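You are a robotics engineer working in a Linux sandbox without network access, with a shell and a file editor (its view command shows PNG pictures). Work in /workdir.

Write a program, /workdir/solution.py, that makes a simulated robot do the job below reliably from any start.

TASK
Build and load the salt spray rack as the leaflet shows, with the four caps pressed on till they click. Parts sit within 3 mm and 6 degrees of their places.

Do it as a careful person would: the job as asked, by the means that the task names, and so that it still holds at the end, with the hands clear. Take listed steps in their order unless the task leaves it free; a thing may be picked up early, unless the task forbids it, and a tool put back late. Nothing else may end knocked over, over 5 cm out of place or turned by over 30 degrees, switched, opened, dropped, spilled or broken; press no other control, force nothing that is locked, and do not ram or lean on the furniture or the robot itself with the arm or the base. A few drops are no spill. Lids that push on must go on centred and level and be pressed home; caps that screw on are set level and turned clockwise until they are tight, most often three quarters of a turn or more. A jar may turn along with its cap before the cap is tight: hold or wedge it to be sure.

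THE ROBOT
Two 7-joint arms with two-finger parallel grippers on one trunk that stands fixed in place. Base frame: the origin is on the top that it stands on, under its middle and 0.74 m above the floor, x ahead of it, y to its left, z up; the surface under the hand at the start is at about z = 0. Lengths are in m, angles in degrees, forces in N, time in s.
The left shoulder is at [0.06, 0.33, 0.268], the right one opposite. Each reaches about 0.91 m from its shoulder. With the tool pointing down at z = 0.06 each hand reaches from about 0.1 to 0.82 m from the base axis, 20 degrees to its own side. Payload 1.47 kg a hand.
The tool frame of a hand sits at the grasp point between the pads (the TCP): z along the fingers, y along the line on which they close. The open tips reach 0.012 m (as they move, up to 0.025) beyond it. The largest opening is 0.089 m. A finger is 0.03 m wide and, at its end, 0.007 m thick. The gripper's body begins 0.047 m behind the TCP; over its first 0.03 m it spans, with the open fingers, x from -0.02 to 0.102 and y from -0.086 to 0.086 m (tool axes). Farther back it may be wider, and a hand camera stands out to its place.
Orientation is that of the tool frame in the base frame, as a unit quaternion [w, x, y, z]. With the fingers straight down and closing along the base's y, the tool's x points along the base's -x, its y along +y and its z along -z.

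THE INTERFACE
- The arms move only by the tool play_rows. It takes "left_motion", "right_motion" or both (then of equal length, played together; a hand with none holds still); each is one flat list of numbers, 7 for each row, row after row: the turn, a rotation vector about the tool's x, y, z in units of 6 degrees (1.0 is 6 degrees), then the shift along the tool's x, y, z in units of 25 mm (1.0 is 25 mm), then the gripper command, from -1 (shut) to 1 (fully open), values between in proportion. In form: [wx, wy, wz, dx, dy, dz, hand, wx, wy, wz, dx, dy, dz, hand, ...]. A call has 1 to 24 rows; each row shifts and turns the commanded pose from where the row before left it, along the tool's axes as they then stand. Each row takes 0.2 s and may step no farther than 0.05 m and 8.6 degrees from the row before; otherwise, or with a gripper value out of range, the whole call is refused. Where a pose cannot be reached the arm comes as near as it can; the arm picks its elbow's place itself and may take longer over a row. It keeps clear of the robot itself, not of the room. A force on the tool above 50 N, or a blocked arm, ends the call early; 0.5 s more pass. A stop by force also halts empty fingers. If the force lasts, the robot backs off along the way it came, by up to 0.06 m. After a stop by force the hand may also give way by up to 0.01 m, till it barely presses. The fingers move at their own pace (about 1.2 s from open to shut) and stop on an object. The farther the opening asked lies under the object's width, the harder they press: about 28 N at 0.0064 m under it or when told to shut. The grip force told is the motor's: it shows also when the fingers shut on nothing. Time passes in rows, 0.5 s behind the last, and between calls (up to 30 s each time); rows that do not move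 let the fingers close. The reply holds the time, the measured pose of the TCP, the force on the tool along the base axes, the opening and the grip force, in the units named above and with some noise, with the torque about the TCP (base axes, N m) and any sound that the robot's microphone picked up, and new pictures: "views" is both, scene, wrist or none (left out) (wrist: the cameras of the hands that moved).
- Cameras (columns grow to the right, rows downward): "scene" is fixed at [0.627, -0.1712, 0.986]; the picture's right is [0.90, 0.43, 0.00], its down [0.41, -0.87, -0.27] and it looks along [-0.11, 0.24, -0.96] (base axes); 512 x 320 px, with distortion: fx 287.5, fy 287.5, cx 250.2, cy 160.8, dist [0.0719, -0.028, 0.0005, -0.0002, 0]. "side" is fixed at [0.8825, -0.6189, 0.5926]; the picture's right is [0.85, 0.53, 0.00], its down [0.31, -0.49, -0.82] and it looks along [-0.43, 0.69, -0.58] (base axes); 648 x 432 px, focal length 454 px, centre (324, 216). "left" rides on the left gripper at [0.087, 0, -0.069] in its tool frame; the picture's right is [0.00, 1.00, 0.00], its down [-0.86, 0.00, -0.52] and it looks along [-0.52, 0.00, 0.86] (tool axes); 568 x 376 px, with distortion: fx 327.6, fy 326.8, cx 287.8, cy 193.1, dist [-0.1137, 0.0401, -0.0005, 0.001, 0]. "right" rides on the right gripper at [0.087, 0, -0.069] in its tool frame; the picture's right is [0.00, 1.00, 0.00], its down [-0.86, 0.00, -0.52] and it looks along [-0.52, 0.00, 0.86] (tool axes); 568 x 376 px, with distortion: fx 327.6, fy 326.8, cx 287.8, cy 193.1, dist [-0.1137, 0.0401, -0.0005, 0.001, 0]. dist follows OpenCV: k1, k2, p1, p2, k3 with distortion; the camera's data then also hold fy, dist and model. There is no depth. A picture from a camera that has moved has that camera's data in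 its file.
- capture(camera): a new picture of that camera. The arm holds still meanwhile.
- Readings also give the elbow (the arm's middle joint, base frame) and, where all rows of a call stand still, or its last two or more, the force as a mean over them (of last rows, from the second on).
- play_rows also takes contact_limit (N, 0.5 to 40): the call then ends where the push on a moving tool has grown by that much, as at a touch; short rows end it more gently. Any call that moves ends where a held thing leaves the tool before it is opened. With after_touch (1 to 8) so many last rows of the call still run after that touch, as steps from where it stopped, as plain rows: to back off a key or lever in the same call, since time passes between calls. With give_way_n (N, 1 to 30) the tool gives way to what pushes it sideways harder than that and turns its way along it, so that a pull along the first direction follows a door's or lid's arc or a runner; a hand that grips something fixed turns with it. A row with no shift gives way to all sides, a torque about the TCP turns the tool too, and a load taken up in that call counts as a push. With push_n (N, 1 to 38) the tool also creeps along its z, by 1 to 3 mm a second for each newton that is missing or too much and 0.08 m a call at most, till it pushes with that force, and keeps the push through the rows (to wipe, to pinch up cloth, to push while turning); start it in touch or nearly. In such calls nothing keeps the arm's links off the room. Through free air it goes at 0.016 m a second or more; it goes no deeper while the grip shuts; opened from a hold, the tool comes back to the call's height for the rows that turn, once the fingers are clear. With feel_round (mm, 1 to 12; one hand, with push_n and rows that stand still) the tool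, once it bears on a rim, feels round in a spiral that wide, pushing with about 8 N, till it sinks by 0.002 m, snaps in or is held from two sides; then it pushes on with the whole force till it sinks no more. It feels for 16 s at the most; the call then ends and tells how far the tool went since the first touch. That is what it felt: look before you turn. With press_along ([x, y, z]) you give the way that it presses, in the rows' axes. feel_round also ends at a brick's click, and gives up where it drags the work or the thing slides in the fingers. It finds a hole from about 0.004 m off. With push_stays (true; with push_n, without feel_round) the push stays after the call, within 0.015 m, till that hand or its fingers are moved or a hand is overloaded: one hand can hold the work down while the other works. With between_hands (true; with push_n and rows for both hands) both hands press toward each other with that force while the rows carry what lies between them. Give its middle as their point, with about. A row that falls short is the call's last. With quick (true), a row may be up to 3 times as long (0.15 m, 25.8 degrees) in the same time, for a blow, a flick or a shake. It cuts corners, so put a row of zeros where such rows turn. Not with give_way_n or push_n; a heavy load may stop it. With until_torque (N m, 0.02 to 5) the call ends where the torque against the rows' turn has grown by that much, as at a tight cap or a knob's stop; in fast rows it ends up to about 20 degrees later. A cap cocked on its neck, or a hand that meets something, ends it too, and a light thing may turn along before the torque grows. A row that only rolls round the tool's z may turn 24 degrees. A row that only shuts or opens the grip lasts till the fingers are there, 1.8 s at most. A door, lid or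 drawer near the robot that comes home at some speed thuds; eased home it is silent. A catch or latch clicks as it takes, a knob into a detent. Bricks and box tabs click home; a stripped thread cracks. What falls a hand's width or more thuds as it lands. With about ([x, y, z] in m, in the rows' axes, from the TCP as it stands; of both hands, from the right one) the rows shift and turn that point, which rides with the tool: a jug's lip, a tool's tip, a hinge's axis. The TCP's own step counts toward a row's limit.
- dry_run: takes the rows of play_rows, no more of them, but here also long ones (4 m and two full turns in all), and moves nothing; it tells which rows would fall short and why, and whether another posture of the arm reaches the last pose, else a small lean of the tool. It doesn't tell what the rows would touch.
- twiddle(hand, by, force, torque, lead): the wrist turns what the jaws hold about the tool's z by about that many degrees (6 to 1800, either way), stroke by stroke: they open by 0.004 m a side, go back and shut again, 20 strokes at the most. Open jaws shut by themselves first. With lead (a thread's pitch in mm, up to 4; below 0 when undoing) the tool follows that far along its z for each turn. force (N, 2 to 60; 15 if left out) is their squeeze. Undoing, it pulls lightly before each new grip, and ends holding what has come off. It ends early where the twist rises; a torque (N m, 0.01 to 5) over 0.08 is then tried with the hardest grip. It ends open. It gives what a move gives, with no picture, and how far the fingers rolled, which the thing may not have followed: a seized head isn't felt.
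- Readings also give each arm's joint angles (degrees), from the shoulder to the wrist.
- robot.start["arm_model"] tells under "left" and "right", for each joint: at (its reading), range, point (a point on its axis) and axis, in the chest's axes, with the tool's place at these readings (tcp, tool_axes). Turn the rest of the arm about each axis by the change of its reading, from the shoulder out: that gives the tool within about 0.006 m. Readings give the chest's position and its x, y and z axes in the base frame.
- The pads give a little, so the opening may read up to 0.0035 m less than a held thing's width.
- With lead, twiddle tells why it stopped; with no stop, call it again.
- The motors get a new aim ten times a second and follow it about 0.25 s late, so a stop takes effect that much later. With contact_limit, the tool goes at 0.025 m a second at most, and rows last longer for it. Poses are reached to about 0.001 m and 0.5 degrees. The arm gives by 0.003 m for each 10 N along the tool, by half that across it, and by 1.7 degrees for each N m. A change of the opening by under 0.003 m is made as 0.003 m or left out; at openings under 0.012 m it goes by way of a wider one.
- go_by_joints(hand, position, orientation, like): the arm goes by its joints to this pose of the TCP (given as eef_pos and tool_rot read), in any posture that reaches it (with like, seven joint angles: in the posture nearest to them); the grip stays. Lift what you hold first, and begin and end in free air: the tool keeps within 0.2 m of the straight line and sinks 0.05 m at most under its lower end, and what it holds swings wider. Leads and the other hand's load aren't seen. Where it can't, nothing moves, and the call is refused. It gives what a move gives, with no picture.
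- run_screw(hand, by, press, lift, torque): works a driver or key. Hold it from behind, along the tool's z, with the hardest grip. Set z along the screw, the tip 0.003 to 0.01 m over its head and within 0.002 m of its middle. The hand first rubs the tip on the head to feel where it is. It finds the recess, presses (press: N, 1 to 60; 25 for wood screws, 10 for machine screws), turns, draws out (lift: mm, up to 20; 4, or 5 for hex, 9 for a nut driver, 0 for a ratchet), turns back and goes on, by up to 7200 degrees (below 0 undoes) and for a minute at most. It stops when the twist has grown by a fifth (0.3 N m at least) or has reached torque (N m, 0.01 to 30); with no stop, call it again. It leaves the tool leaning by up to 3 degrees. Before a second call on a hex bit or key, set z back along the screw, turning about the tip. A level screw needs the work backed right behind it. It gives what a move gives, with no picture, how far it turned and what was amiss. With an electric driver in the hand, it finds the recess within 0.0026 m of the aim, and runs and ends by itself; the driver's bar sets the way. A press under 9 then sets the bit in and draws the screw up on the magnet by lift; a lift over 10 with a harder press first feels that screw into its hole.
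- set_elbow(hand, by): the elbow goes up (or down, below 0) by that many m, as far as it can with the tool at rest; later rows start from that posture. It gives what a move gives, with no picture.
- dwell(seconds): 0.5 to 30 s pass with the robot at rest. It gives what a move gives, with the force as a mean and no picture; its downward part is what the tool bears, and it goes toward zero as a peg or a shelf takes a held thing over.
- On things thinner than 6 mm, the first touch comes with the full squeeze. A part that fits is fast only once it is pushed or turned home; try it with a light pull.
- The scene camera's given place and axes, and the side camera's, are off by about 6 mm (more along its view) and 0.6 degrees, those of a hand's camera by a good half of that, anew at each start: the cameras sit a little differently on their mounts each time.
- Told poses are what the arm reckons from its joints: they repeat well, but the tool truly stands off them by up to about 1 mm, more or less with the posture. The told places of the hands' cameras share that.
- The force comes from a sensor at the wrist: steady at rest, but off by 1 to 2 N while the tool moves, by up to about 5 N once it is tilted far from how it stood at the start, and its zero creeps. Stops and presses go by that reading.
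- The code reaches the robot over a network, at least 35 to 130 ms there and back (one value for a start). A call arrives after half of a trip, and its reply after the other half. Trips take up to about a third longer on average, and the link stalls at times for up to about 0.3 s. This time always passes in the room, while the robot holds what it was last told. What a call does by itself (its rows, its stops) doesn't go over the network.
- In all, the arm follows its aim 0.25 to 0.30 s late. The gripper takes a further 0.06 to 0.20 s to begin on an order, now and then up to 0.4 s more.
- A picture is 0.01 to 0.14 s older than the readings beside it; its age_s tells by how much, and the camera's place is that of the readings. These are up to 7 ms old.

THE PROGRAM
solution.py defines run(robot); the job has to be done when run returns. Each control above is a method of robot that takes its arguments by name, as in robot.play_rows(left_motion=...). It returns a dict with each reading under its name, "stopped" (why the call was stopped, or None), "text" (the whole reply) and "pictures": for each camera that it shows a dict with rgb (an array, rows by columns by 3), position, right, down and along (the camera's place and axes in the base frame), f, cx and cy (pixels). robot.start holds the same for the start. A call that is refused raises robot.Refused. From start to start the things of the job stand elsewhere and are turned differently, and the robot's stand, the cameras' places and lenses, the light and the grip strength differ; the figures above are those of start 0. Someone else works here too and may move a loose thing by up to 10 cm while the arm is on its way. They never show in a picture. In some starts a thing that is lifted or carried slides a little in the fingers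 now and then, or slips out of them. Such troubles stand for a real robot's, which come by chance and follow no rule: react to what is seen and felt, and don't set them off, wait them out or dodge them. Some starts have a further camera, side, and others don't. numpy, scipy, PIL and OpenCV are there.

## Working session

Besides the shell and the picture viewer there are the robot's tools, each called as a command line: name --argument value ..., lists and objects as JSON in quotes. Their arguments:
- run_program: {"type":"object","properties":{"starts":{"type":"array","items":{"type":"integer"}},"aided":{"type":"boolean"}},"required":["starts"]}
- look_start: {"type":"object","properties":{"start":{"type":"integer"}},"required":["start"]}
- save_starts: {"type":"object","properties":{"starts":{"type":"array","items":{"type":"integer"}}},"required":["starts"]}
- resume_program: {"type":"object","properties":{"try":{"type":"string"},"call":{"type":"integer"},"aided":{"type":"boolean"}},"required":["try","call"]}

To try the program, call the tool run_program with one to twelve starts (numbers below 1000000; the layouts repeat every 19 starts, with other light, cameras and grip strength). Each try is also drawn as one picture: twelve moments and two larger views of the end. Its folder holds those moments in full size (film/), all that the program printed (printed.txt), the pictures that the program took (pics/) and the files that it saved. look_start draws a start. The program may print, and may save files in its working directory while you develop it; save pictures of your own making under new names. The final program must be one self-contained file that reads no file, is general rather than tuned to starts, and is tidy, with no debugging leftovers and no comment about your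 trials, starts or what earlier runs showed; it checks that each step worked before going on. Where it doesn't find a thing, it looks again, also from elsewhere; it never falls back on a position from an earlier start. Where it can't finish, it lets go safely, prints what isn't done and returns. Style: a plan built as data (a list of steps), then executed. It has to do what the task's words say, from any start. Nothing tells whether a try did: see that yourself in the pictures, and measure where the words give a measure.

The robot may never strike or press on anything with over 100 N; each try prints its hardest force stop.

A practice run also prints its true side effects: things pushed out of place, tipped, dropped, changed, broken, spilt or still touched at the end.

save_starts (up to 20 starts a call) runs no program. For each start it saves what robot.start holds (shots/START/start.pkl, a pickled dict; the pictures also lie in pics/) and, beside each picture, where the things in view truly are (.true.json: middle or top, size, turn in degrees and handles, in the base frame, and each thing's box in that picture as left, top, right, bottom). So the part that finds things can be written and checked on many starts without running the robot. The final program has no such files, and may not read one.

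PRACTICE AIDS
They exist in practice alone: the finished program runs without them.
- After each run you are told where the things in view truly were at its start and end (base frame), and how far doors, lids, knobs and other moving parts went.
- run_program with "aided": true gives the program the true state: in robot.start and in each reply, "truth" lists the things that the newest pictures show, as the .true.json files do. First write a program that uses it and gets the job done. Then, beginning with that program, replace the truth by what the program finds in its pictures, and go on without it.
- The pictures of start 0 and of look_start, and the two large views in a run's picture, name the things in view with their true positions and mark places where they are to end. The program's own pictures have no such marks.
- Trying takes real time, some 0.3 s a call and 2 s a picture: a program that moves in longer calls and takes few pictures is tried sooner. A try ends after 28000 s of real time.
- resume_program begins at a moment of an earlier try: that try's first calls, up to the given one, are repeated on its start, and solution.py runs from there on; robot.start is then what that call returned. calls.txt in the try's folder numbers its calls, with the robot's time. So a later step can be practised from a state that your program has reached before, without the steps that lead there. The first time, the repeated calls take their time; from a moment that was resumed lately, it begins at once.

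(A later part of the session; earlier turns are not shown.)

run_program --starts '[39,40,41,42,43,45,46,49,51,53,54,55]' --aided true

```text
start 39: the program ran to its end; ended at 134 s after 93 calls; force stops 0; side effects: none; picture: runs/007_start39/film.png
truly, at the start (base frame, m): steel coupon middle [0.395, 0.25, 0.045], turned 90.0 degrees; rack post middle [0.405, -0.23, 0.058], turned 90.0 degrees; rack post middle [0.405, -0.295, 0.058], turned 90.0 degrees; rack post middle [0.475, -0.23, 0.058], turned 90.0 degrees; rack post middle [0.475, -0.295, 0.058], turned 90.0 degrees; hanging rail middle [0.553, -0.05, 0.023], turned 90.0 degrees; yellow zinc specimen bolt middle [0.428, 0.117, 0.04], turned 167.0 degrees; black oxide specimen bolt middle [0.439, 0.192, 0.04], turned -38.0 degrees; hanging rail middle [0.615, -0.05, 0.023], turned 90.0 degrees; yellow zinc specimen bolt middle [0.606, 0.11, 0.04], turned 149.0 degrees; black oxide specimen bolt middle [0.629, 0.166, 0.04], turned -143.0 degrees; post cap middle [0.408, -0.387, 0.019], turned 106.0 degrees; post cap middle [0.574, -0.28, 0.019], turned 49.0 degrees; post cap middle [0.676, -0.313, 0.009], turned 35.0 degrees; post cap middle [0.482, -0.383, 0.019], turned 66.0 degrees; salt spray rack leaflet middle [0.237, -0.056, 0.133], turned 92.0 degrees
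truly, at the end (base frame, m): steel coupon middle [0.395, 0.25, 0.045], turned 90.0 degrees; rack post middle [0.405, -0.23, 0.058], turned 90.0 degrees; rack post middle [0.405, -0.295, 0.058], turned 90.0 degrees; rack post middle [0.475, -0.23, 0.058], turned 90.0 degrees; rack post middle [0.475, -0.295, 0.058], turned 90.0 degrees; hanging rail middle [0.553, -0.05, 0.023], turned 90.0 degrees; yellow zinc specimen bolt middle [0.428, 0.117, 0.04], turned 167.0 degrees; black oxide specimen bolt middle [0.439, 0.192, 0.04], turned -38.0 degrees; hanging rail middle [0.615, -0.05, 0.023], turned 90.0 degrees; yellow zinc specimen bolt middle [0.606, 0.11, 0.04], turned 149.0 degrees; black oxide specimen bolt middle [0.629, 0.166, 0.04], turned -143.0 degrees; post cap middle [0.408, -0.387, 0.019], turned 106.0 degrees; post cap middle [0.574, -0.28, 0.019], turned 49.0 degrees; post cap middle [0.676, -0.313, 0.009], turned 35.0 degrees; post cap middle [0.482, -0.383, 0.019], turned 66.0 degrees; blue t-shirt middle [0.288, -0.522, 0.044], its own corners (two of the hem, then the upper outer ends) [[0.28, -0.428, 0.003], [0.306, -0.532, 0.002], [0.159, -0.441, 0.012], [0.347, -0.453, 0.001]], the middle of its top edge [0.256, -0.632, 0.005], 12% lying open

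start 40: the program ran to its end; ended at 129 s after 87 calls; force stops 0; side effects: none; picture: runs/007_start40/film.png
truly, at the start (base frame, m): steel coupon middle [0.395, 0.3, 0.045], turned 90.0 degrees; rack post middle [0.405, -0.18, 0.058], turned 90.0 degrees; rack post middle [0.405, -0.245, 0.058], turned 90.0 degrees; rack post middle [0.475, -0.18, 0.058], turned 90.0 degrees; rack post middle [0.475, -0.245, 0.058], turned 90.0 degrees; hanging rail middle [0.553, 0.0, 0.023], turned 90.0 degrees; yellow zinc specimen bolt middle [0.475, 0.18, 0.04], turned 90.0 degrees; black oxide specimen bolt middle [0.416, 0.356, 0.04], turned 81.0 degrees; hanging rail middle [0.615, 0.0, 0.023], turned 90.0 degrees; yellow zinc specimen bolt middle [0.336, 0.358, 0.01], turned 4.0 degrees; black oxide specimen bolt middle [0.453, 0.294, 0.04], turned 17.0 degrees; post cap middle [0.666, -0.141, 0.009], turned -77.0 degrees; post cap middle [0.393, -0.304, 0.019], turned 2.0 degrees; post cap middle [0.556, -0.153, 0.019], turned 37.0 degrees; post cap middle [0.674, 0.115, 0.009], turned -149.0 degrees; salt spray rack leaflet middle [0.246, 0.008, 0.133], turned 91.0 degrees
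truly, at the end (base frame, m): steel coupon middle [0.395, 0.3, 0.045], turned 90.0 degrees; rack post middle [0.405, -0.18, 0.058], turned 90.0 degrees; rack post middle [0.405, -0.245, 0.058], turned 90.0 degrees; rack post middle [0.475, -0.18, 0.058], turned 90.0 degrees; rack post middle [0.475, -0.245, 0.058], turned 90.0 degrees; hanging rail middle [0.553, 0.0, 0.023], turned 90.0 degrees; yellow zinc specimen bolt middle [0.475, 0.18, 0.04], turned 90.0 degrees; black oxide specimen bolt middle [0.416, 0.356, 0.04], turned 81.0 degrees; hanging rail middle [0.615, 0.0, 0.023], turned 90.0 degrees; yellow zinc specimen bolt middle [0.336, 0.358, 0.01], turned 4.0 degrees; black oxide specimen bolt middle [0.453, 0.294, 0.04], turned 17.0 degrees; post cap middle [0.666, -0.141, 0.009], turned -77.0 degrees; post cap middle [0.393, -0.304, 0.019], turned 2.0 degrees; post cap middle [0.556, -0.153, 0.019], turned 37.0 degrees; post cap middle [0.674, 0.115, 0.009], turned -149.0 degrees; blue t-shirt middle [0.288, -0.472, 0.044], its own corners (two of the hem, then the upper outer ends) [[0.28, -0.378, 0.003], [0.306, -0.482, 0.002], [0.159, -0.391, 0.012], [0.347, -0.403, 0.001]], the middle of its top edge [0.256, -0.582, 0.005], 12% lying open

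start 41: the program ran to its end; ended at 116 s after 81 calls; force stops 0; side effects: none; picture: runs/007_start41/film.png
truly, at the start (base frame, m): steel coupon middle [0.345, 0.25, 0.045], turned 90.0 degrees; rack post middle [0.355, -0.23, 0.058], turned 90.0 degrees; rack post middle [0.355, -0.295, 0.058], turned 90.0 degrees; rack post middle [0.425, -0.23, 0.058], turned 90.0 degrees; rack post middle [0.425, -0.295, 0.058], turned 90.0 degrees; hanging rail middle [0.503, -0.05, 0.023], turned 90.0 degrees; yellow zinc specimen bolt middle [0.425, 0.13, 0.04], turned 90.0 degrees; black oxide specimen bolt middle [0.278, 0.263, 0.03], turned 173.0 degrees; hanging rail middle [0.565, -0.05, 0.023], turned 90.0 degrees; yellow zinc specimen bolt middle [0.618, 0.115, 0.03], turned -56.0 degrees; black oxide specimen bolt middle [0.452, 0.248, 0.04], turned -38.0 degrees; post cap middle [0.609, -0.246, 0.009], turned -12.0 degrees; post cap middle [0.614, -0.153, 0.009], turned -40.0 degrees; post cap middle [0.218, -0.353, 0.009], turned -162.0 degrees; post cap middle [0.613, -0.371, 0.011], turned 91.0 degrees; salt spray rack leaflet middle [0.193, -0.06, 0.133], turned 89.0 degrees
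truly, at the end (base frame, m): steel coupon middle [0.345, 0.25, 0.045], turned 90.0 degrees; rack post middle [0.355, -0.23, 0.058], turned 90.0 degrees; rack post middle [0.355, -0.295, 0.058], turned 90.0 degrees; rack post middle [0.425, -0.23, 0.058], turned 90.0 degrees; rack post middle [0.425, -0.295, 0.058], turned 90.0 degrees; hanging rail middle [0.503, -0.05, 0.023], turned 90.0 degrees; yellow zinc specimen bolt middle [0.425, 0.13, 0.04], turned 90.0 degrees; black oxide specimen bolt middle [0.278, 0.263, 0.03], turned 173.0 degrees; hanging rail middle [0.565, -0.05, 0.023], turned 90.0 degrees; yellow zinc specimen bolt middle [0.618, 0.115, 0.03], turned -56.0 degrees; black oxide specimen bolt middle [0.452, 0.248, 0.04], turned -38.0 degrees; post cap middle [0.609, -0.246, 0.009], turned -12.0 degrees; post cap middle [0.614, -0.153, 0.009], turned -40.0 degrees; post cap middle [0.218, -0.353, 0.009], turned -162.0 degrees; post cap middle [0.613, -0.371, 0.011], turned 91.0 degrees; yellow duster middle [0.283, 0.439, 0.018], its own corners [[0.246, 0.367, 0.001], [0.205, 0.481, 0.001], [0.257, 0.514, 0.016], [0.365, 0.449, 0.001]], 23% lying open

start 42: the program ran to its end; ended at 134 s after 87 calls; force stops 0; side effects: none; picture: runs/007_start42/film.png
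truly, at the start (base frame, m): steel coupon middle [0.395, 0.3, 0.045], turned 90.0 degrees; rack post middle [0.405, -0.18, 0.058], turned 90.0 degrees; rack post middle [0.405, -0.245, 0.058], turned 90.0 degrees; rack post middle [0.475, -0.18, 0.058], turned 90.0 degrees; rack post middle [0.475, -0.245, 0.058], turned 90.0 degrees; hanging rail middle [0.553, 0.0, 0.023], turned 90.0 degrees; yellow zinc specimen bolt middle [0.475, 0.18, 0.04], turned 90.0 degrees; black oxide specimen bolt middle [0.396, 0.215, 0.04], turned 146.0 degrees; hanging rail middle [0.615, 0.0, 0.023], turned 90.0 degrees; yellow zinc specimen bolt middle [0.3, 0.273, 0.03], turned -155.0 degrees; black oxide specimen bolt middle [0.657, 0.187, 0.03], turned 35.0 degrees; post cap middle [0.663, -0.3, 0.011], turned -99.0 degrees; post cap middle [0.541, -0.344, 0.019], turned 66.0 degrees; post cap middle [0.42, -0.336, 0.019], turned 103.0 degrees; post cap middle [0.683, -0.09, 0.009], turned 101.0 degrees; rack base middle [0.44, 0.0, 0.029], turned 90.0 degrees
truly, at the end (base frame, m): steel coupon middle [0.395, 0.3, 0.045], turned 90.0 degrees; rack post middle [0.405, -0.18, 0.058], turned 90.0 degrees; rack post middle [0.405, -0.245, 0.058], turned 90.0 degrees; rack post middle [0.475, -0.18, 0.058], turned 90.0 degrees; rack post middle [0.475, -0.245, 0.058], turned 90.0 degrees; hanging rail middle [0.553, 0.0, 0.023], turned 90.0 degrees; yellow zinc specimen bolt middle [0.475, 0.18, 0.04], turned 90.0 degrees; black oxide specimen bolt middle [0.396, 0.215, 0.04], turned 146.0 degrees; hanging rail middle [0.615, 0.0, 0.023], turned 90.0 degrees; yellow zinc specimen bolt middle [0.3, 0.273, 0.03], turned -155.0 degrees; black oxide specimen bolt middle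 [0.657, 0.187, 0.03], turned 35.0 degrees; post cap middle [0.663, -0.3, 0.011], turned -99.0 degrees; post cap middle [0.541, -0.344, 0.019], turned 66.0 degrees; post cap middle [0.42, -0.336, 0.019], turned 103.0 degrees; post cap middle [0.683, -0.09, 0.009], turned 101.0 degrees; blue t-shirt middle [0.288, -0.472, 0.044], its own corners (two of the hem, then the upper outer ends) [[0.28, -0.378, 0.003], [0.306, -0.482, 0.002], [0.159, -0.391, 0.012], [0.347, -0.403, 0.001]], the middle of its top edge [0.256, -0.582, 0.005], 12% lying open

start 43: the program ran to its end; ended at 132 s after 87 calls; force stops 0; side effects: none; picture: runs/007_start43/film.png
truly, at the start (base frame, m): steel coupon middle [0.395, 0.2, 0.045], turned 90.0 degrees; rack post middle [0.405, -0.28, 0.058], turned 90.0 degrees; rack post middle [0.405, -0.345, 0.058], turned 90.0 degrees; rack post middle [0.475, -0.28, 0.058], turned 90.0 degrees; rack post middle [0.475, -0.345, 0.058], turned 90.0 degrees; hanging rail middle [0.553, -0.1, 0.023], turned 90.0 degrees; yellow zinc specimen bolt middle [0.438, 0.063, 0.04], turned 78.0 degrees; black oxide specimen bolt middle [0.32, 0.157, 0.01], turned 178.0 degrees; hanging rail middle [0.615, -0.1, 0.023], turned 90.0 degrees; yellow zinc specimen bolt middle [0.353, 0.279, 0.03], turned 95.0 degrees; black oxide specimen bolt middle [0.576, 0.216, 0.04], turned -69.0 degrees; post cap middle [0.541, -0.366, 0.019], turned -126.0 degrees; post cap middle [0.674, -0.156, 0.009], turned -121.0 degrees; post cap middle [0.373, -0.415, 0.019], turned -116.0 degrees; post cap middle [0.628, -0.306, 0.019], turned -28.0 degrees; salt spray rack leaflet middle [0.23, -0.11, 0.133], turned 90.0 degrees
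truly, at the end (base frame, m): steel coupon middle [0.395, 0.2, 0.045], turned 90.0 degrees; rack post middle [0.405, -0.28, 0.058], turned 90.0 degrees; rack post middle [0.405, -0.345, 0.058], turned 90.0 degrees; rack post middle [0.475, -0.28, 0.058], turned 90.0 degrees; rack post middle [0.475, -0.345, 0.058], turned 90.0 degrees; hanging rail middle [0.553, -0.1, 0.023], turned 90.0 degrees; yellow zinc specimen bolt middle [0.438, 0.063, 0.04], turned 78.0 degrees; black oxide specimen bolt middle [0.32, 0.157, 0.01], turned 178.0 degrees; hanging rail middle [0.615, -0.1, 0.023], turned 90.0 degrees; yellow zinc specimen bolt middle [0.353, 0.279, 0.03], turned 95.0 degrees; black oxide specimen bolt middle [0.576, 0.216, 0.04], turned -69.0 degrees; post cap middle [0.541, -0.366, 0.019], turned -126.0 degrees; post cap middle [0.674, -0.156, 0.009], turned -121.0 degrees; post cap middle [0.373, -0.415, 0.019], turned -116.0 degrees; post cap middle [0.628, -0.306, 0.019], turned -28.0 degrees; yellow duster middle [0.333, 0.389, 0.018], its own corners [[0.296, 0.317, 0.001], [0.255, 0.431, 0.001], [0.307, 0.464, 0.016], [0.415, 0.399, 0.001]], 23% lying open

start 45: the program ran to its end; ended at 136 s after 93 calls; force stops 0; side effects: none; picture: runs/007_start45/film.png
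truly, at the start (base frame, m): steel coupon middle [0.395, 0.3, 0.045], turned 90.0 degrees; rack post middle [0.405, -0.18, 0.058], turned 90.0 degrees; rack post middle [0.405, -0.245, 0.058], turned 90.0 degrees; rack post middle [0.475, -0.18, 0.058], turned 90.0 degrees; rack post middle [0.475, -0.245, 0.058], turned 90.0 degrees; hanging rail middle [0.553, 0.0, 0.023], turned 90.0 degrees; yellow zinc specimen bolt middle [0.407, 0.163, 0.04], turned -55.0 degrees; black oxide specimen bolt middle [0.427, 0.39, 0.01], turned 19.0 degrees; hanging rail middle [0.615, 0.0, 0.023], turned 90.0 degrees; yellow zinc specimen bolt middle [0.675, 0.007, 0.03], turned -67.0 degrees; black oxide specimen bolt middle [0.653, 0.21, 0.03], turned 130.0 degrees; post cap middle [0.673, -0.063, 0.009], turned 88.0 degrees; post cap middle [0.549, -0.301, 0.019], turned 100.0 degrees; post cap middle [0.49, -0.337, 0.019], turned 139.0 degrees; post cap middle [0.678, -0.142, 0.009], turned 166.0 degrees; salt spray rack leaflet middle [0.241, 0.03, 0.133], turned 91.0 degrees
truly, at the end (base frame, m): steel coupon middle [0.395, 0.3, 0.045], turned 90.0 degrees; rack post middle [0.405, -0.18, 0.058], turned 90.0 degrees; rack post middle [0.405, -0.245, 0.058], turned 90.0 degrees; rack post middle [0.475, -0.18, 0.058], turned 90.0 degrees; rack post middle [0.475, -0.245, 0.058], turned 90.0 degrees; hanging rail middle [0.553, 0.0, 0.023], turned 90.0 degrees; yellow zinc specimen bolt middle [0.407, 0.163, 0.04], turned -55.0 degrees; black oxide specimen bolt middle [0.427, 0.39, 0.01], turned 19.0 degrees; hanging rail middle [0.615, 0.0, 0.023], turned 90.0 degrees; yellow zinc specimen bolt middle [0.675, 0.007, 0.03], turned -67.0 degrees; black oxide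 specimen bolt middle [0.653, 0.21, 0.03], turned 130.0 degrees; post cap middle [0.673, -0.063, 0.009], turned 88.0 degrees; post cap middle [0.549, -0.301, 0.019], turned 100.0 degrees; post cap middle [0.49, -0.337, 0.019], turned 139.0 degrees; post cap middle [0.678, -0.142, 0.009], turned 166.0 degrees; blue t-shirt middle [0.288, -0.472, 0.044], its own corners (two of the hem, then the upper outer ends) [[0.28, -0.378, 0.003], [0.306, -0.482, 0.002], [0.159, -0.391, 0.012], [0.347, -0.403, 0.001]], the middle of its top edge [0.256, -0.582, 0.005], 12% lying open

start 46: the program ran to its end; ended at 131 s after 87 calls; force stops 0; side effects: none; picture: runs/007_start46/film.png
truly, at the start (base frame, m): steel coupon middle [0.395, 0.25, 0.045], turned 90.0 degrees; rack post middle [0.405, -0.23, 0.058], turned 90.0 degrees; rack post middle [0.405, -0.295, 0.058], turned 90.0 degrees; rack post middle [0.475, -0.23, 0.058], turned 90.0 degrees; rack post middle [0.475, -0.295, 0.058], turned 90.0 degrees; hanging rail middle [0.553, -0.05, 0.023], turned 90.0 degrees; yellow zinc specimen bolt middle [0.475, 0.13, 0.04], turned 90.0 degrees; black oxide specimen bolt middle [0.329, 0.315, 0.03], turned 47.0 degrees; hanging rail middle [0.615, -0.05, 0.023], turned 90.0 degrees; yellow zinc specimen bolt middle [0.376, 0.137, 0.04], turned -105.0 degrees; black oxide specimen bolt middle [0.469, 0.339, 0.01], turned 146.0 degrees; post cap middle [0.617, -0.377, 0.019], turned 68.0 degrees; post cap middle [0.309, -0.296, 0.009], turned 126.0 degrees; post cap middle [0.573, -0.353, 0.019], turned -59.0 degrees; post cap middle [0.516, -0.341, 0.019], turned 92.0 degrees; salt spray rack leaflet middle [0.239, 0.004, 0.133], turned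 92.0 degrees
truly, at the end (base frame, m): steel coupon middle [0.395, 0.25, 0.045], turned 90.0 degrees; rack post middle [0.405, -0.23, 0.058], turned 90.0 degrees; rack post middle [0.405, -0.295, 0.058], turned 90.0 degrees; rack post middle [0.475, -0.23, 0.058], turned 90.0 degrees; rack post middle [0.475, -0.295, 0.058], turned 90.0 degrees; hanging rail middle [0.553, -0.05, 0.023], turned 90.0 degrees; yellow zinc specimen bolt middle [0.475, 0.13, 0.04], turned 90.0 degrees; black oxide specimen bolt middle [0.329, 0.315, 0.03], turned 47.0 degrees; hanging rail middle [0.615, -0.05, 0.023], turned 90.0 degrees; yellow zinc specimen bolt middle [0.376, 0.137, 0.04], turned -105.0 degrees; black oxide specimen bolt middle [0.469, 0.339, 0.01], turned 146.0 degrees; post cap middle [0.617, -0.377, 0.019], turned 68.0 degrees; post cap middle [0.309, -0.296, 0.009], turned 126.0 degrees; post cap middle [0.573, -0.353, 0.019], turned -59.0 degrees; post cap middle [0.516, -0.341, 0.019], turned 92.0 degrees; blue t-shirt middle [0.288, -0.522, 0.044], its own corners (two of the hem, then the upper outer ends) [[0.28, -0.428, 0.003], [0.306, -0.532, 0.002], [0.159, -0.441, 0.012], [0.347, -0.453, 0.001]], the middle of its top edge [0.256, -0.632, 0.005], 12% lying open

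start 49: the program ran to its end; ended at 135 s after 93 calls; force stops 0; side effects: none; picture: runs/007_start49/film.png
truly, at the start (base frame, m): steel coupon middle [0.395, 0.2, 0.045], turned 90.0 degrees; rack post middle [0.405, -0.28, 0.058], turned 90.0 degrees; rack post middle [0.405, -0.345, 0.058], turned 90.0 degrees; rack post middle [0.475, -0.28, 0.058], turned 90.0 degrees; rack post middle [0.475, -0.345, 0.058], turned 90.0 degrees; hanging rail middle [0.553, -0.1, 0.023], turned 90.0 degrees; yellow zinc specimen bolt middle [0.475, 0.08, 0.04], turned 90.0 degrees; black oxide specimen bolt middle [0.349, 0.289, 0.03], turned -172.0 degrees; hanging rail middle [0.615, -0.1, 0.023], turned 90.0 degrees; yellow zinc specimen bolt middle [0.393, 0.128, 0.04], turned -151.0 degrees; black oxide specimen bolt middle [0.665, -0.01, 0.03], turned 145.0 degrees; post cap middle [0.571, -0.309, 0.019], turned 85.0 degrees; post cap middle [0.671, -0.12, 0.009], turned 46.0 degrees; post cap middle [0.663, -0.427, 0.009], turned 1.0 degrees; post cap middle [0.673, -0.193, 0.009], turned -29.0 degrees; rack base middle [0.44, -0.1, 0.029], turned 90.0 degrees
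truly, at the end (base frame, m): steel coupon middle [0.395, 0.2, 0.045], turned 90.0 degrees; rack post middle [0.405, -0.28, 0.058], turned 90.0 degrees; rack post middle [0.405, -0.345, 0.058], turned 90.0 degrees; rack post middle [0.475, -0.28, 0.058], turned 90.0 degrees; rack post middle [0.475, -0.345, 0.058], turned 90.0 degrees; hanging rail middle [0.553, -0.1, 0.023], turned 90.0 degrees; yellow zinc specimen bolt middle [0.475, 0.08, 0.04], turned 90.0 degrees; black oxide specimen bolt middle [0.349, 0.289, 0.03], turned -172.0 degrees; hanging rail middle [0.615, -0.1, 0.023], turned 90.0 degrees; yellow zinc specimen bolt middle [0.393, 0.128, 0.04], turned -151.0 degrees; black oxide specimen bolt middle [0.665, -0.01, 0.03], turned 145.0 degrees; post cap middle [0.571, -0.309, 0.019], turned 85.0 degrees; post cap middle [0.671, -0.12, 0.009], turned 46.0 degrees; post cap middle [0.663, -0.427, 0.009], turned 1.0 degrees; post cap middle [0.673, -0.193, 0.009], turned -29.0 degrees; yellow duster middle [0.333, 0.389, 0.018], its own corners [[0.296, 0.317, 0.001], [0.254, 0.431, 0.001], [0.307, 0.464, 0.016], [0.415, 0.399, 0.001]], 23% lying open

start 51: the program ran to its end; ended at 132 s after 87 calls; force stops 0; side effects: none; picture: runs/007_start51/film.png
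truly, at the start (base frame, m): steel coupon middle [0.445, 0.2, 0.045], turned 90.0 degrees; rack post middle [0.455, -0.28, 0.058], turned 90.0 degrees; rack post middle [0.455, -0.345, 0.058], turned 90.0 degrees; rack post middle [0.525, -0.28, 0.058], turned 90.0 degrees; rack post middle [0.525, -0.345, 0.058], turned 90.0 degrees; hanging rail middle [0.603, -0.1, 0.023], turned 90.0 degrees; yellow zinc specimen bolt middle [0.525, 0.08, 0.04], turned 90.0 degrees; black oxide specimen bolt middle [0.642, 0.164, 0.04], turned 59.0 degrees; hanging rail middle [0.665, -0.1, 0.023], turned 90.0 degrees; yellow zinc specimen bolt middle [0.436, 0.081, 0.04], turned 166.0 degrees; black oxide specimen bolt middle [0.647, 0.23, 0.04], turned -145.0 degrees; post cap middle [0.733, -0.329, 0.009], turned 32.0 degrees; post cap middle [0.379, -0.366, 0.011], turned 89.0 degrees; post cap middle [0.451, -0.436, 0.019], turned 80.0 degrees; post cap middle [0.652, -0.427, 0.019], turned 109.0 degrees; salt spray rack leaflet middle [0.279, -0.113, 0.133], turned 92.0 degrees
truly, at the end (base frame, m): steel coupon middle [0.445, 0.2, 0.045], turned 90.0 degrees; rack post middle [0.455, -0.28, 0.058], turned 90.0 degrees; rack post middle [0.455, -0.345, 0.058], turned 90.0 degrees; rack post middle [0.525, -0.28, 0.058], turned 90.0 degrees; rack post middle [0.525, -0.345, 0.058], turned 90.0 degrees; hanging rail middle [0.603, -0.1, 0.023], turned 90.0 degrees; yellow zinc specimen bolt middle [0.525, 0.08, 0.04], turned 90.0 degrees; black oxide specimen bolt middle [0.642, 0.164, 0.04], turned 59.0 degrees; hanging rail middle [0.665, -0.1, 0.023], turned 90.0 degrees; yellow zinc specimen bolt middle [0.436, 0.081, 0.04], turned 166.0 degrees; black oxide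 specimen bolt middle [0.647, 0.23, 0.04], turned -145.0 degrees; post cap middle [0.733, -0.329, 0.009], turned 32.0 degrees; post cap middle [0.379, -0.366, 0.011], turned 89.0 degrees; post cap middle [0.451, -0.436, 0.019], turned 80.0 degrees; post cap middle [0.652, -0.427, 0.019], turned 109.0 degrees; yellow duster middle [0.383, 0.389, 0.018], its own corners [[0.346, 0.317, 0.001], [0.304, 0.431, 0.001], [0.357, 0.464, 0.016], [0.465, 0.399, 0.001]], 23% lying open

start 53: the program ran to its end; ended at 120 s after 81 calls; force stops 0; side effects: none; picture: runs/007_start53/film.png
truly, at the start (base frame, m): steel coupon middle [0.345, 0.25, 0.045], turned 90.0 degrees; rack post middle [0.355, -0.23, 0.058], turned 90.0 degrees; rack post middle [0.355, -0.295, 0.058], turned 90.0 degrees; rack post middle [0.425, -0.23, 0.058], turned 90.0 degrees; rack post middle [0.425, -0.295, 0.058], turned 90.0 degrees; hanging rail middle [0.503, -0.05, 0.023], turned 90.0 degrees; yellow zinc specimen bolt middle [0.425, 0.13, 0.04], turned 90.0 degrees; black oxide specimen bolt middle [0.269, 0.213, 0.03], turned 120.0 degrees; hanging rail middle [0.565, -0.05, 0.023], turned 90.0 degrees; yellow zinc specimen bolt middle [0.336, 0.175, 0.04], turned -1.0 degrees; black oxide specimen bolt middle [0.273, 0.28, 0.03], turned -149.0 degrees; post cap middle [0.257, -0.354, 0.009], turned -44.0 degrees; post cap middle [0.625, -0.261, 0.009], turned 52.0 degrees; post cap middle [0.557, -0.334, 0.019], turned 0.0 degrees; post cap middle [0.62, -0.186, 0.009], turned 128.0 degrees; rack base middle [0.39, -0.05, 0.029], turned 90.0 degrees
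truly, at the end (base frame, m): steel coupon middle [0.345, 0.25, 0.045], turned 90.0 degrees; rack post middle [0.355, -0.23, 0.058], turned 90.0 degrees; rack post middle [0.355, -0.295, 0.058], turned 90.0 degrees; rack post middle [0.425, -0.23, 0.058], turned 90.0 degrees; rack post middle [0.425, -0.295, 0.058], turned 90.0 degrees; hanging rail middle [0.503, -0.05, 0.023], turned 90.0 degrees; yellow zinc specimen bolt middle [0.425, 0.13, 0.04], turned 90.0 degrees; black oxide specimen bolt middle [0.269, 0.213, 0.03], turned 120.0 degrees; hanging rail middle [0.565, -0.05, 0.023], turned 90.0 degrees; yellow zinc specimen bolt middle [0.336, 0.175, 0.04], turned -1.0 degrees; black oxide specimen bolt middle [0.273, 0.28, 0.03], turned -149.0 degrees; post cap middle [0.257, -0.354, 0.009], turned -44.0 degrees; post cap middle [0.625, -0.261, 0.009], turned 52.0 degrees; post cap middle [0.557, -0.334, 0.019], turned 0.0 degrees; post cap middle [0.62, -0.186, 0.009], turned 128.0 degrees; yellow duster middle [0.283, 0.439, 0.018], its own corners [[0.246, 0.367, 0.001], [0.204, 0.481, 0.001], [0.257, 0.514, 0.016], [0.365, 0.449, 0.001]], 23% lying open

start 54: the program ran to its end; ended at 122 s after 81 calls; force stops 0; side effects: none; picture: runs/007_start54/film.png
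truly, at the start (base frame, m): steel coupon middle [0.445, 0.2, 0.045], turned 90.0 degrees; rack post middle [0.455, -0.28, 0.058], turned 90.0 degrees; rack post middle [0.455, -0.345, 0.058], turned 90.0 degrees; rack post middle [0.525, -0.28, 0.058], turned 90.0 degrees; rack post middle [0.525, -0.345, 0.058], turned 90.0 degrees; hanging rail middle [0.603, -0.1, 0.023], turned 90.0 degrees; yellow zinc specimen bolt middle [0.472, 0.078, 0.04], turned 48.0 degrees; black oxide specimen bolt middle [0.485, 0.205, 0.04], turned 162.0 degrees; hanging rail middle [0.665, -0.1, 0.023], turned 90.0 degrees; yellow zinc specimen bolt middle [0.719, 0.049, 0.03], turned -157.0 degrees; black oxide specimen bolt middle [0.463, 0.277, 0.01], turned 10.0 degrees; post cap middle [0.438, -0.432, 0.019], turned 48.0 degrees; post cap middle [0.649, -0.372, 0.019], turned -100.0 degrees; post cap middle [0.587, -0.295, 0.019], turned 152.0 degrees; post cap middle [0.707, -0.011, 0.009], turned -170.0 degrees; salt spray rack leaflet middle [0.28, -0.084, 0.133], turned 90.0 degrees
truly, at the end (base frame, m): steel coupon middle [0.445, 0.2, 0.045], turned 90.0 degrees; rack post middle [0.455, -0.28, 0.058], turned 90.0 degrees; rack post middle [0.455, -0.345, 0.058], turned 90.0 degrees; rack post middle [0.525, -0.28, 0.058], turned 90.0 degrees; rack post middle [0.525, -0.345, 0.058], turned 90.0 degrees; hanging rail middle [0.603, -0.1, 0.023], turned 90.0 degrees; yellow zinc specimen bolt middle [0.472, 0.078, 0.04], turned 48.0 degrees; black oxide specimen bolt middle [0.485, 0.205, 0.04], turned 162.0 degrees; hanging rail middle [0.665, -0.1, 0.023], turned 90.0 degrees; yellow zinc specimen bolt middle [0.719, 0.049, 0.03], turned -157.0 degrees;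 black oxide specimen bolt middle [0.463, 0.277, 0.01], turned 10.0 degrees; post cap middle [0.438, -0.432, 0.019], turned 48.0 degrees; post cap middle [0.649, -0.372, 0.019], turned -100.0 degrees; post cap middle [0.587, -0.295, 0.019], turned 152.0 degrees; post cap middle [0.707, -0.011, 0.009], turned -170.0 degrees; yellow duster middle [0.383, 0.389, 0.018], its own corners [[0.346, 0.317, 0.001], [0.304, 0.431, 0.001], [0.357, 0.464, 0.016], [0.465, 0.399, 0.001]], 23% lying open

start 55: the program ran to its end; ended at 137 s after 93 calls; force stops 0; side effects: none; picture: runs/007_start55/film.png
truly, at the start (base frame, m): steel coupon middle [0.445, 0.15, 0.045], turned 90.0 degrees; rack post middle [0.455, -0.33, 0.058], turned 90.0 degrees; rack post middle [0.455, -0.395, 0.058], turned 90.0 degrees; rack post middle [0.525, -0.33, 0.058], turned 90.0 degrees; rack post middle [0.525, -0.395, 0.058], turned 90.0 degrees; hanging rail middle [0.603, -0.15, 0.023], turned 90.0 degrees; yellow zinc specimen bolt middle [0.486, 0.028, 0.04], turned -134.0 degrees; black oxide specimen bolt middle [0.534, 0.199, 0.04], turned -21.0 degrees; hanging rail middle [0.665, -0.15, 0.023], turned 90.0 degrees; yellow zinc specimen bolt middle [0.476, 0.199, 0.04], turned 177.0 degrees; black oxide specimen bolt middle [0.7, 0.053, 0.03], turned -163.0 degrees; post cap middle [0.594, -0.384, 0.019], turned 48.0 degrees; post cap middle [0.637, -0.441, 0.019], turned -142.0 degrees; post cap middle [0.728, -0.462, 0.009], turned -45.0 degrees; post cap middle [0.535, -0.44, 0.019], turned 37.0 degrees; salt spray rack leaflet middle [0.292, -0.129, 0.133], turned 89.0 degrees
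truly, at the end (base frame, m): steel coupon middle [0.445, 0.15, 0.045], turned 90.0 degrees; rack post middle [0.455, -0.33, 0.058], turned 90.0 degrees; rack post middle [0.455, -0.395, 0.058], turned 90.0 degrees; rack post middle [0.525, -0.33, 0.058], turned 90.0 degrees; rack post middle [0.525, -0.395, 0.058], turned 90.0 degrees; hanging rail middle [0.603, -0.15, 0.023], turned 90.0 degrees; yellow zinc specimen bolt middle [0.486, 0.028, 0.04], turned -134.0 degrees; black oxide specimen bolt middle [0.534, 0.199, 0.04], turned -21.0 degrees; hanging rail middle [0.665, -0.15, 0.023], turned 90.0 degrees; yellow zinc specimen bolt middle [0.476, 0.199, 0.04], turned 177.0 degrees; black oxide specimen bolt middle [0.7, 0.053, 0.03], turned -163.0 degrees; post cap middle [0.594, -0.384, 0.019], turned 48.0 degrees; post cap middle [0.637, -0.441, 0.019], turned -142.0 degrees; post cap middle [0.728, -0.462, 0.009], turned -45.0 degrees; post cap middle [0.535, -0.44, 0.019], turned 37.0 degrees; blue t-shirt middle [0.338, -0.622, 0.044], its own corners (two of the hem, then the upper outer ends) [[0.33, -0.528, 0.003], [0.356, -0.632, 0.002], [0.209, -0.541, 0.012], [0.397, -0.553, 0.001]], the middle of its top edge [0.306, -0.732, 0.005], 12% lying open
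```

```bash
cd /workdir && ls tmp runs && cat tmp/geo.py && cat tmp/mont.py && cat solution.py
```

```text
runs:
002_start3
003_start0
004_start0
005_start1
006_start20
006_start21
006_start23
006_start25
006_start28
006_start31
007_start39
007_start40
007_start41
007_start42
007_start43
007_start45
007_start46
007_start49
007_start51
007_start53
007_start54
007_start55

tmp:
ba.py
e0r.npy
geo.py
leaf.png
lib0.py
lib1.py
mont.py
o.py
scene0.png
scene1.png
scene2.png
side0.png
side1.png
side2.png
sum6.py
v.png
import numpy as np,cv2,pickle,json,glob
def proj(p,P):
    P=np.atleast_2d(P)-p['position']
    R=np.array([p['right'],p['down'],p['along']])
    c=P@R.T; x=c[:,0]/c[:,2]; y=c[:,1]/c[:,2]
    d=p.get('dist',np.zeros(5)); r2=x*x+y*y
    k=1+d[0]*r2+d[1]*r2**2+d[4]*r2**3
    xd=x*k+2*d[2]*x*y+d[3]*(r2+2*x*x); yd=y*k+d[2]*(r2+2*y*y)+2*d[3]*x*y
    return np.stack([p['f']*xd+p['cx'],p.get('fy',p['f'])*yd+p['cy']],1)
def truth(s):
    seen={}
    for f in glob.glob(f'/workdir/shots/{s}/pics/*.true.json'):
        for t in json.load(open(f))['things']: seen[(t['name'],tuple(t['centre']))]=t
    return list(seen.values())
def start(s): return pickle.load(open(f'/workdir/shots/{s}/start.pkl','rb'))
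from scipy.spatial.transform import Rotation as Rot
def load(f):
    p={k:(np.array(v) if isinstance(v,list) else v) for k,v in json.load(open(f[:-4]+'.json')).items()}
    p['rgb']=cv2.imread(f)[:,:,::-1].copy(); return p
def corr(p,e):
    R=np.array([p['right'],p['down'],p['along']]).T
    q=dict(p); q['position']=p['position']+R@e[3:6]; R=R@Rot.from_rotvec(e[:3]).as_matrix()
    q['right'],q['down'],q['along']=R.T
    if len(e)>6: q['f']=p['f']*(1+e[6]); q['fy']=p['fy']*(1+e[6])
    return q
def ortho(p,c,w,h,res,u=(0,1,0),v=(1,0,0)):
    a,b=np.meshgrid(np.arange(-w/2,w/2+1e-9,res),np.arange(-h/2,h/2+1e-9,res))
    P=np.array(c)+a[...,None]*np.array(u)+b[...,None]*np.array(v)
    q=proj(p,P.reshape(-1,3)).reshape(*a.shape,2).astype('f4')
    return cv2.remap(p['rgb'],q[...,0],q[...,1],cv2.INTER_CUBIC)
import sys,cv2,numpy as np,glob
# usage: mont.py dir cols scale names...
d,cols,sc=sys.argv[1],int(sys.argv[2]),float(sys.argv[3])
ims=[]
for n in sys.argv[4:]:
    for f in sorted(glob.glob(f'{d}/{n}*.png')+glob.glob(f'{d}/{n}*.jpg')):
        im=cv2.imread(f); im=cv2.resize(im,(int(568*sc),int(376*sc)),interpolation=cv2.INTER_CUBIC if sc>=1 else cv2.INTER_AREA)
        cv2.putText(im,f.split('/')[-1][:-4],(3,14),0,.5,(0,0,255),1); ims.append(im)
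while len(ims)%cols: ims.append(ims[0]*0)
cv2.imwrite('/workdir/tmp/v.png',np.vstack([np.hstack(ims[i:i+cols]) for i in range(0,len(ims),cols)]))
import numpy as np, time, json
from scipy.spatial.transform import Rotation as Rot
def Rq(q): return Rot.from_quat([q[1],q[2],q[3],q[0]]).as_matrix()
DOWN=np.diag([-1.,1,-1])
def orient(yaw=0,tilt=0,roll=0):
    return Rot.from_euler('z',yaw,degrees=True).as_matrix()@DOWN@Rot.from_euler('y',tilt,degrees=True).as_matrix()@Rot.from_euler('x',roll,degrees=True).as_matrix()
def frame(z,x):
    z=np.array(z,float); z/=np.linalg.norm(z); x=np.array(x,float); x-=z*(x@z); x/=np.linalg.norm(x); return np.c_[x,np.cross(z,x),z]
class B:
    def __init__(s,robot):
        s.r=robot; s.last=robot.start; s.g={'left':1,'right':1}; s.c={h:s.pose(h) for h in s.g}
    def pose(s,h): return np.array(s.last[h+'_eef_pos']),Rq(s.last[h+'_tool_rot'])
    def sync(s,h): s.c[h]=s.pose(h)
    def show(s,h,tag=''):
        p,R=s.c[h]; q,Q=s.pose(h); L=s.last
        print(tag,h[0],L['t'],q,'err',np.round((q-p)*1e3,1),np.round(np.degrees(Rot.from_matrix(Q@R.T).as_rotvec()),1),'F',L[h+'_ft_force'],'w',L[h+'_opening'],L[h+'_grasp_force'],'J',np.round(L[h+'_joint angles']).astype(int),(L['stopped'] or '')[:110],[(k,v) for k,v in L.items() if not k.startswith(('left','right','chest','stopped')) and k not in('t','text','truth','pictures')] or '')
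    def move(s,h,p,R=None,g=None,step=.04,views='none',**kw):
        p0,R0=s.c[h]; R=R0 if R is None else R; p=np.array(p,float)
        if g is not None: s.g[h]=g
        w=Rot.from_matrix(R0.T@R).as_rotvec()
        n=int(max(1,np.ceil(np.linalg.norm(p-p0)/step),np.ceil(np.degrees(np.linalg.norm(w))/8)))
        rows=[]
        for i in range(n):
            Ri=R0@Rot.from_rotvec(w*i/n).as_matrix()
            rows+=[*(np.degrees(w/n)/6),*(Ri.T@(p-p0)/n/.025),s.g[h]]
        rows=[float(x) for x in rows]
        for k in range(0,len(rows),168):
            s.last=s.r.play_rows(**{h+'_motion':rows[k:k+168]},views=views if k+168>=len(rows) else 'none',**kw)
        s.c[h]=(p,R); s.show(h)
        if s.last['stopped']: s.sync(h)
        return s.last
    def grip(s,h,g):
        s.g[h]=g
        s.last=s.r.play_rows(**{h+'_motion':[0,0,0,0,0,0,float(g)]},views='none'); s.show(h,'grip')
    def tr(s,name):
        r=s.r.capture(camera='scene')
        print('   TRUTH',[(t['centre'],t['yaw'],t['tilt']) for t in r['truth'] if name in t['name']])
B.show=lambda s,h,tag='': s.last['stopped'] and print('!',s.last['stopped'][:100])
def run(robot):
    b=B(robot); Y={'left':0,'right':0}; meta=[]
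    def go(h,p,yaw):
        p0=b.c[h][0]; n=int(abs(yaw-Y[h])//91)+1; y0=Y[h]
        for i in range(1,n+1): b.move(h,p0+(np.array(p)-p0)*i/n,orient(y0+(yaw-y0)*i/n))
        Y[h]=yaw
    def look(h,at,yaw,ht,tag):
        R=orient(yaw); p=np.array(at)+R@np.array([ht*np.tan(np.radians(25))-.087,0,.069-ht])
        go(h,p,yaw); r=robot.capture(camera=h); meta.append(dict(tag=tag,hand=h,pos=list(r['pictures'][h]['position']),J=b.last[h+'_joint angles'],elbow=b.last[h+'_elbow']))
    go('left',[.42,.45,.3],90); go('right',[.42,-.45,.3],-90)
    T0=robot.capture(camera='scene')['truth']
    c=[t for t in T0 if 'coupon' in t['name']][0]['centre']; O=np.array([c[0]+.045,c[1]-.3,0])
    for h,s in (('right',-1),('left',1)):
        for x,y,yaw,ht in ((.05,0,90,.29),(.04,0,180,.29),(.05,0,270,.29),(.03,.3,270,.36),(.12,.25,180,.36),(-.08,.28,180,.36),(.03,.3,90,.36)):
            look(h,O+[x,y*s,0],yaw*s,ht,'survey')
        names=('cap','rack post') if s<0 else ('bolt','coupon')
        for t in [t for t in T0 if names[0] in t['name']]+[t for t in T0 if names[1] in t['name']][:1]:
            p=np.array(t['centre'])
            if np.hypot(p[0]-.06,p[1]-.33*s)>.7 or (p[0]<O[0]-.1 and abs(p[1]-O[1])<.33): continue
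            ht=.2+t['foot_top_z'][1]-p[2]
            for yaw in (100,200): look(h,p,yaw*s,ht,t['name']+str(t['centre']))
        go(h,[.42,.45*s,.3],90*s)
    json.dump(meta,open('meta.json','w'))
```

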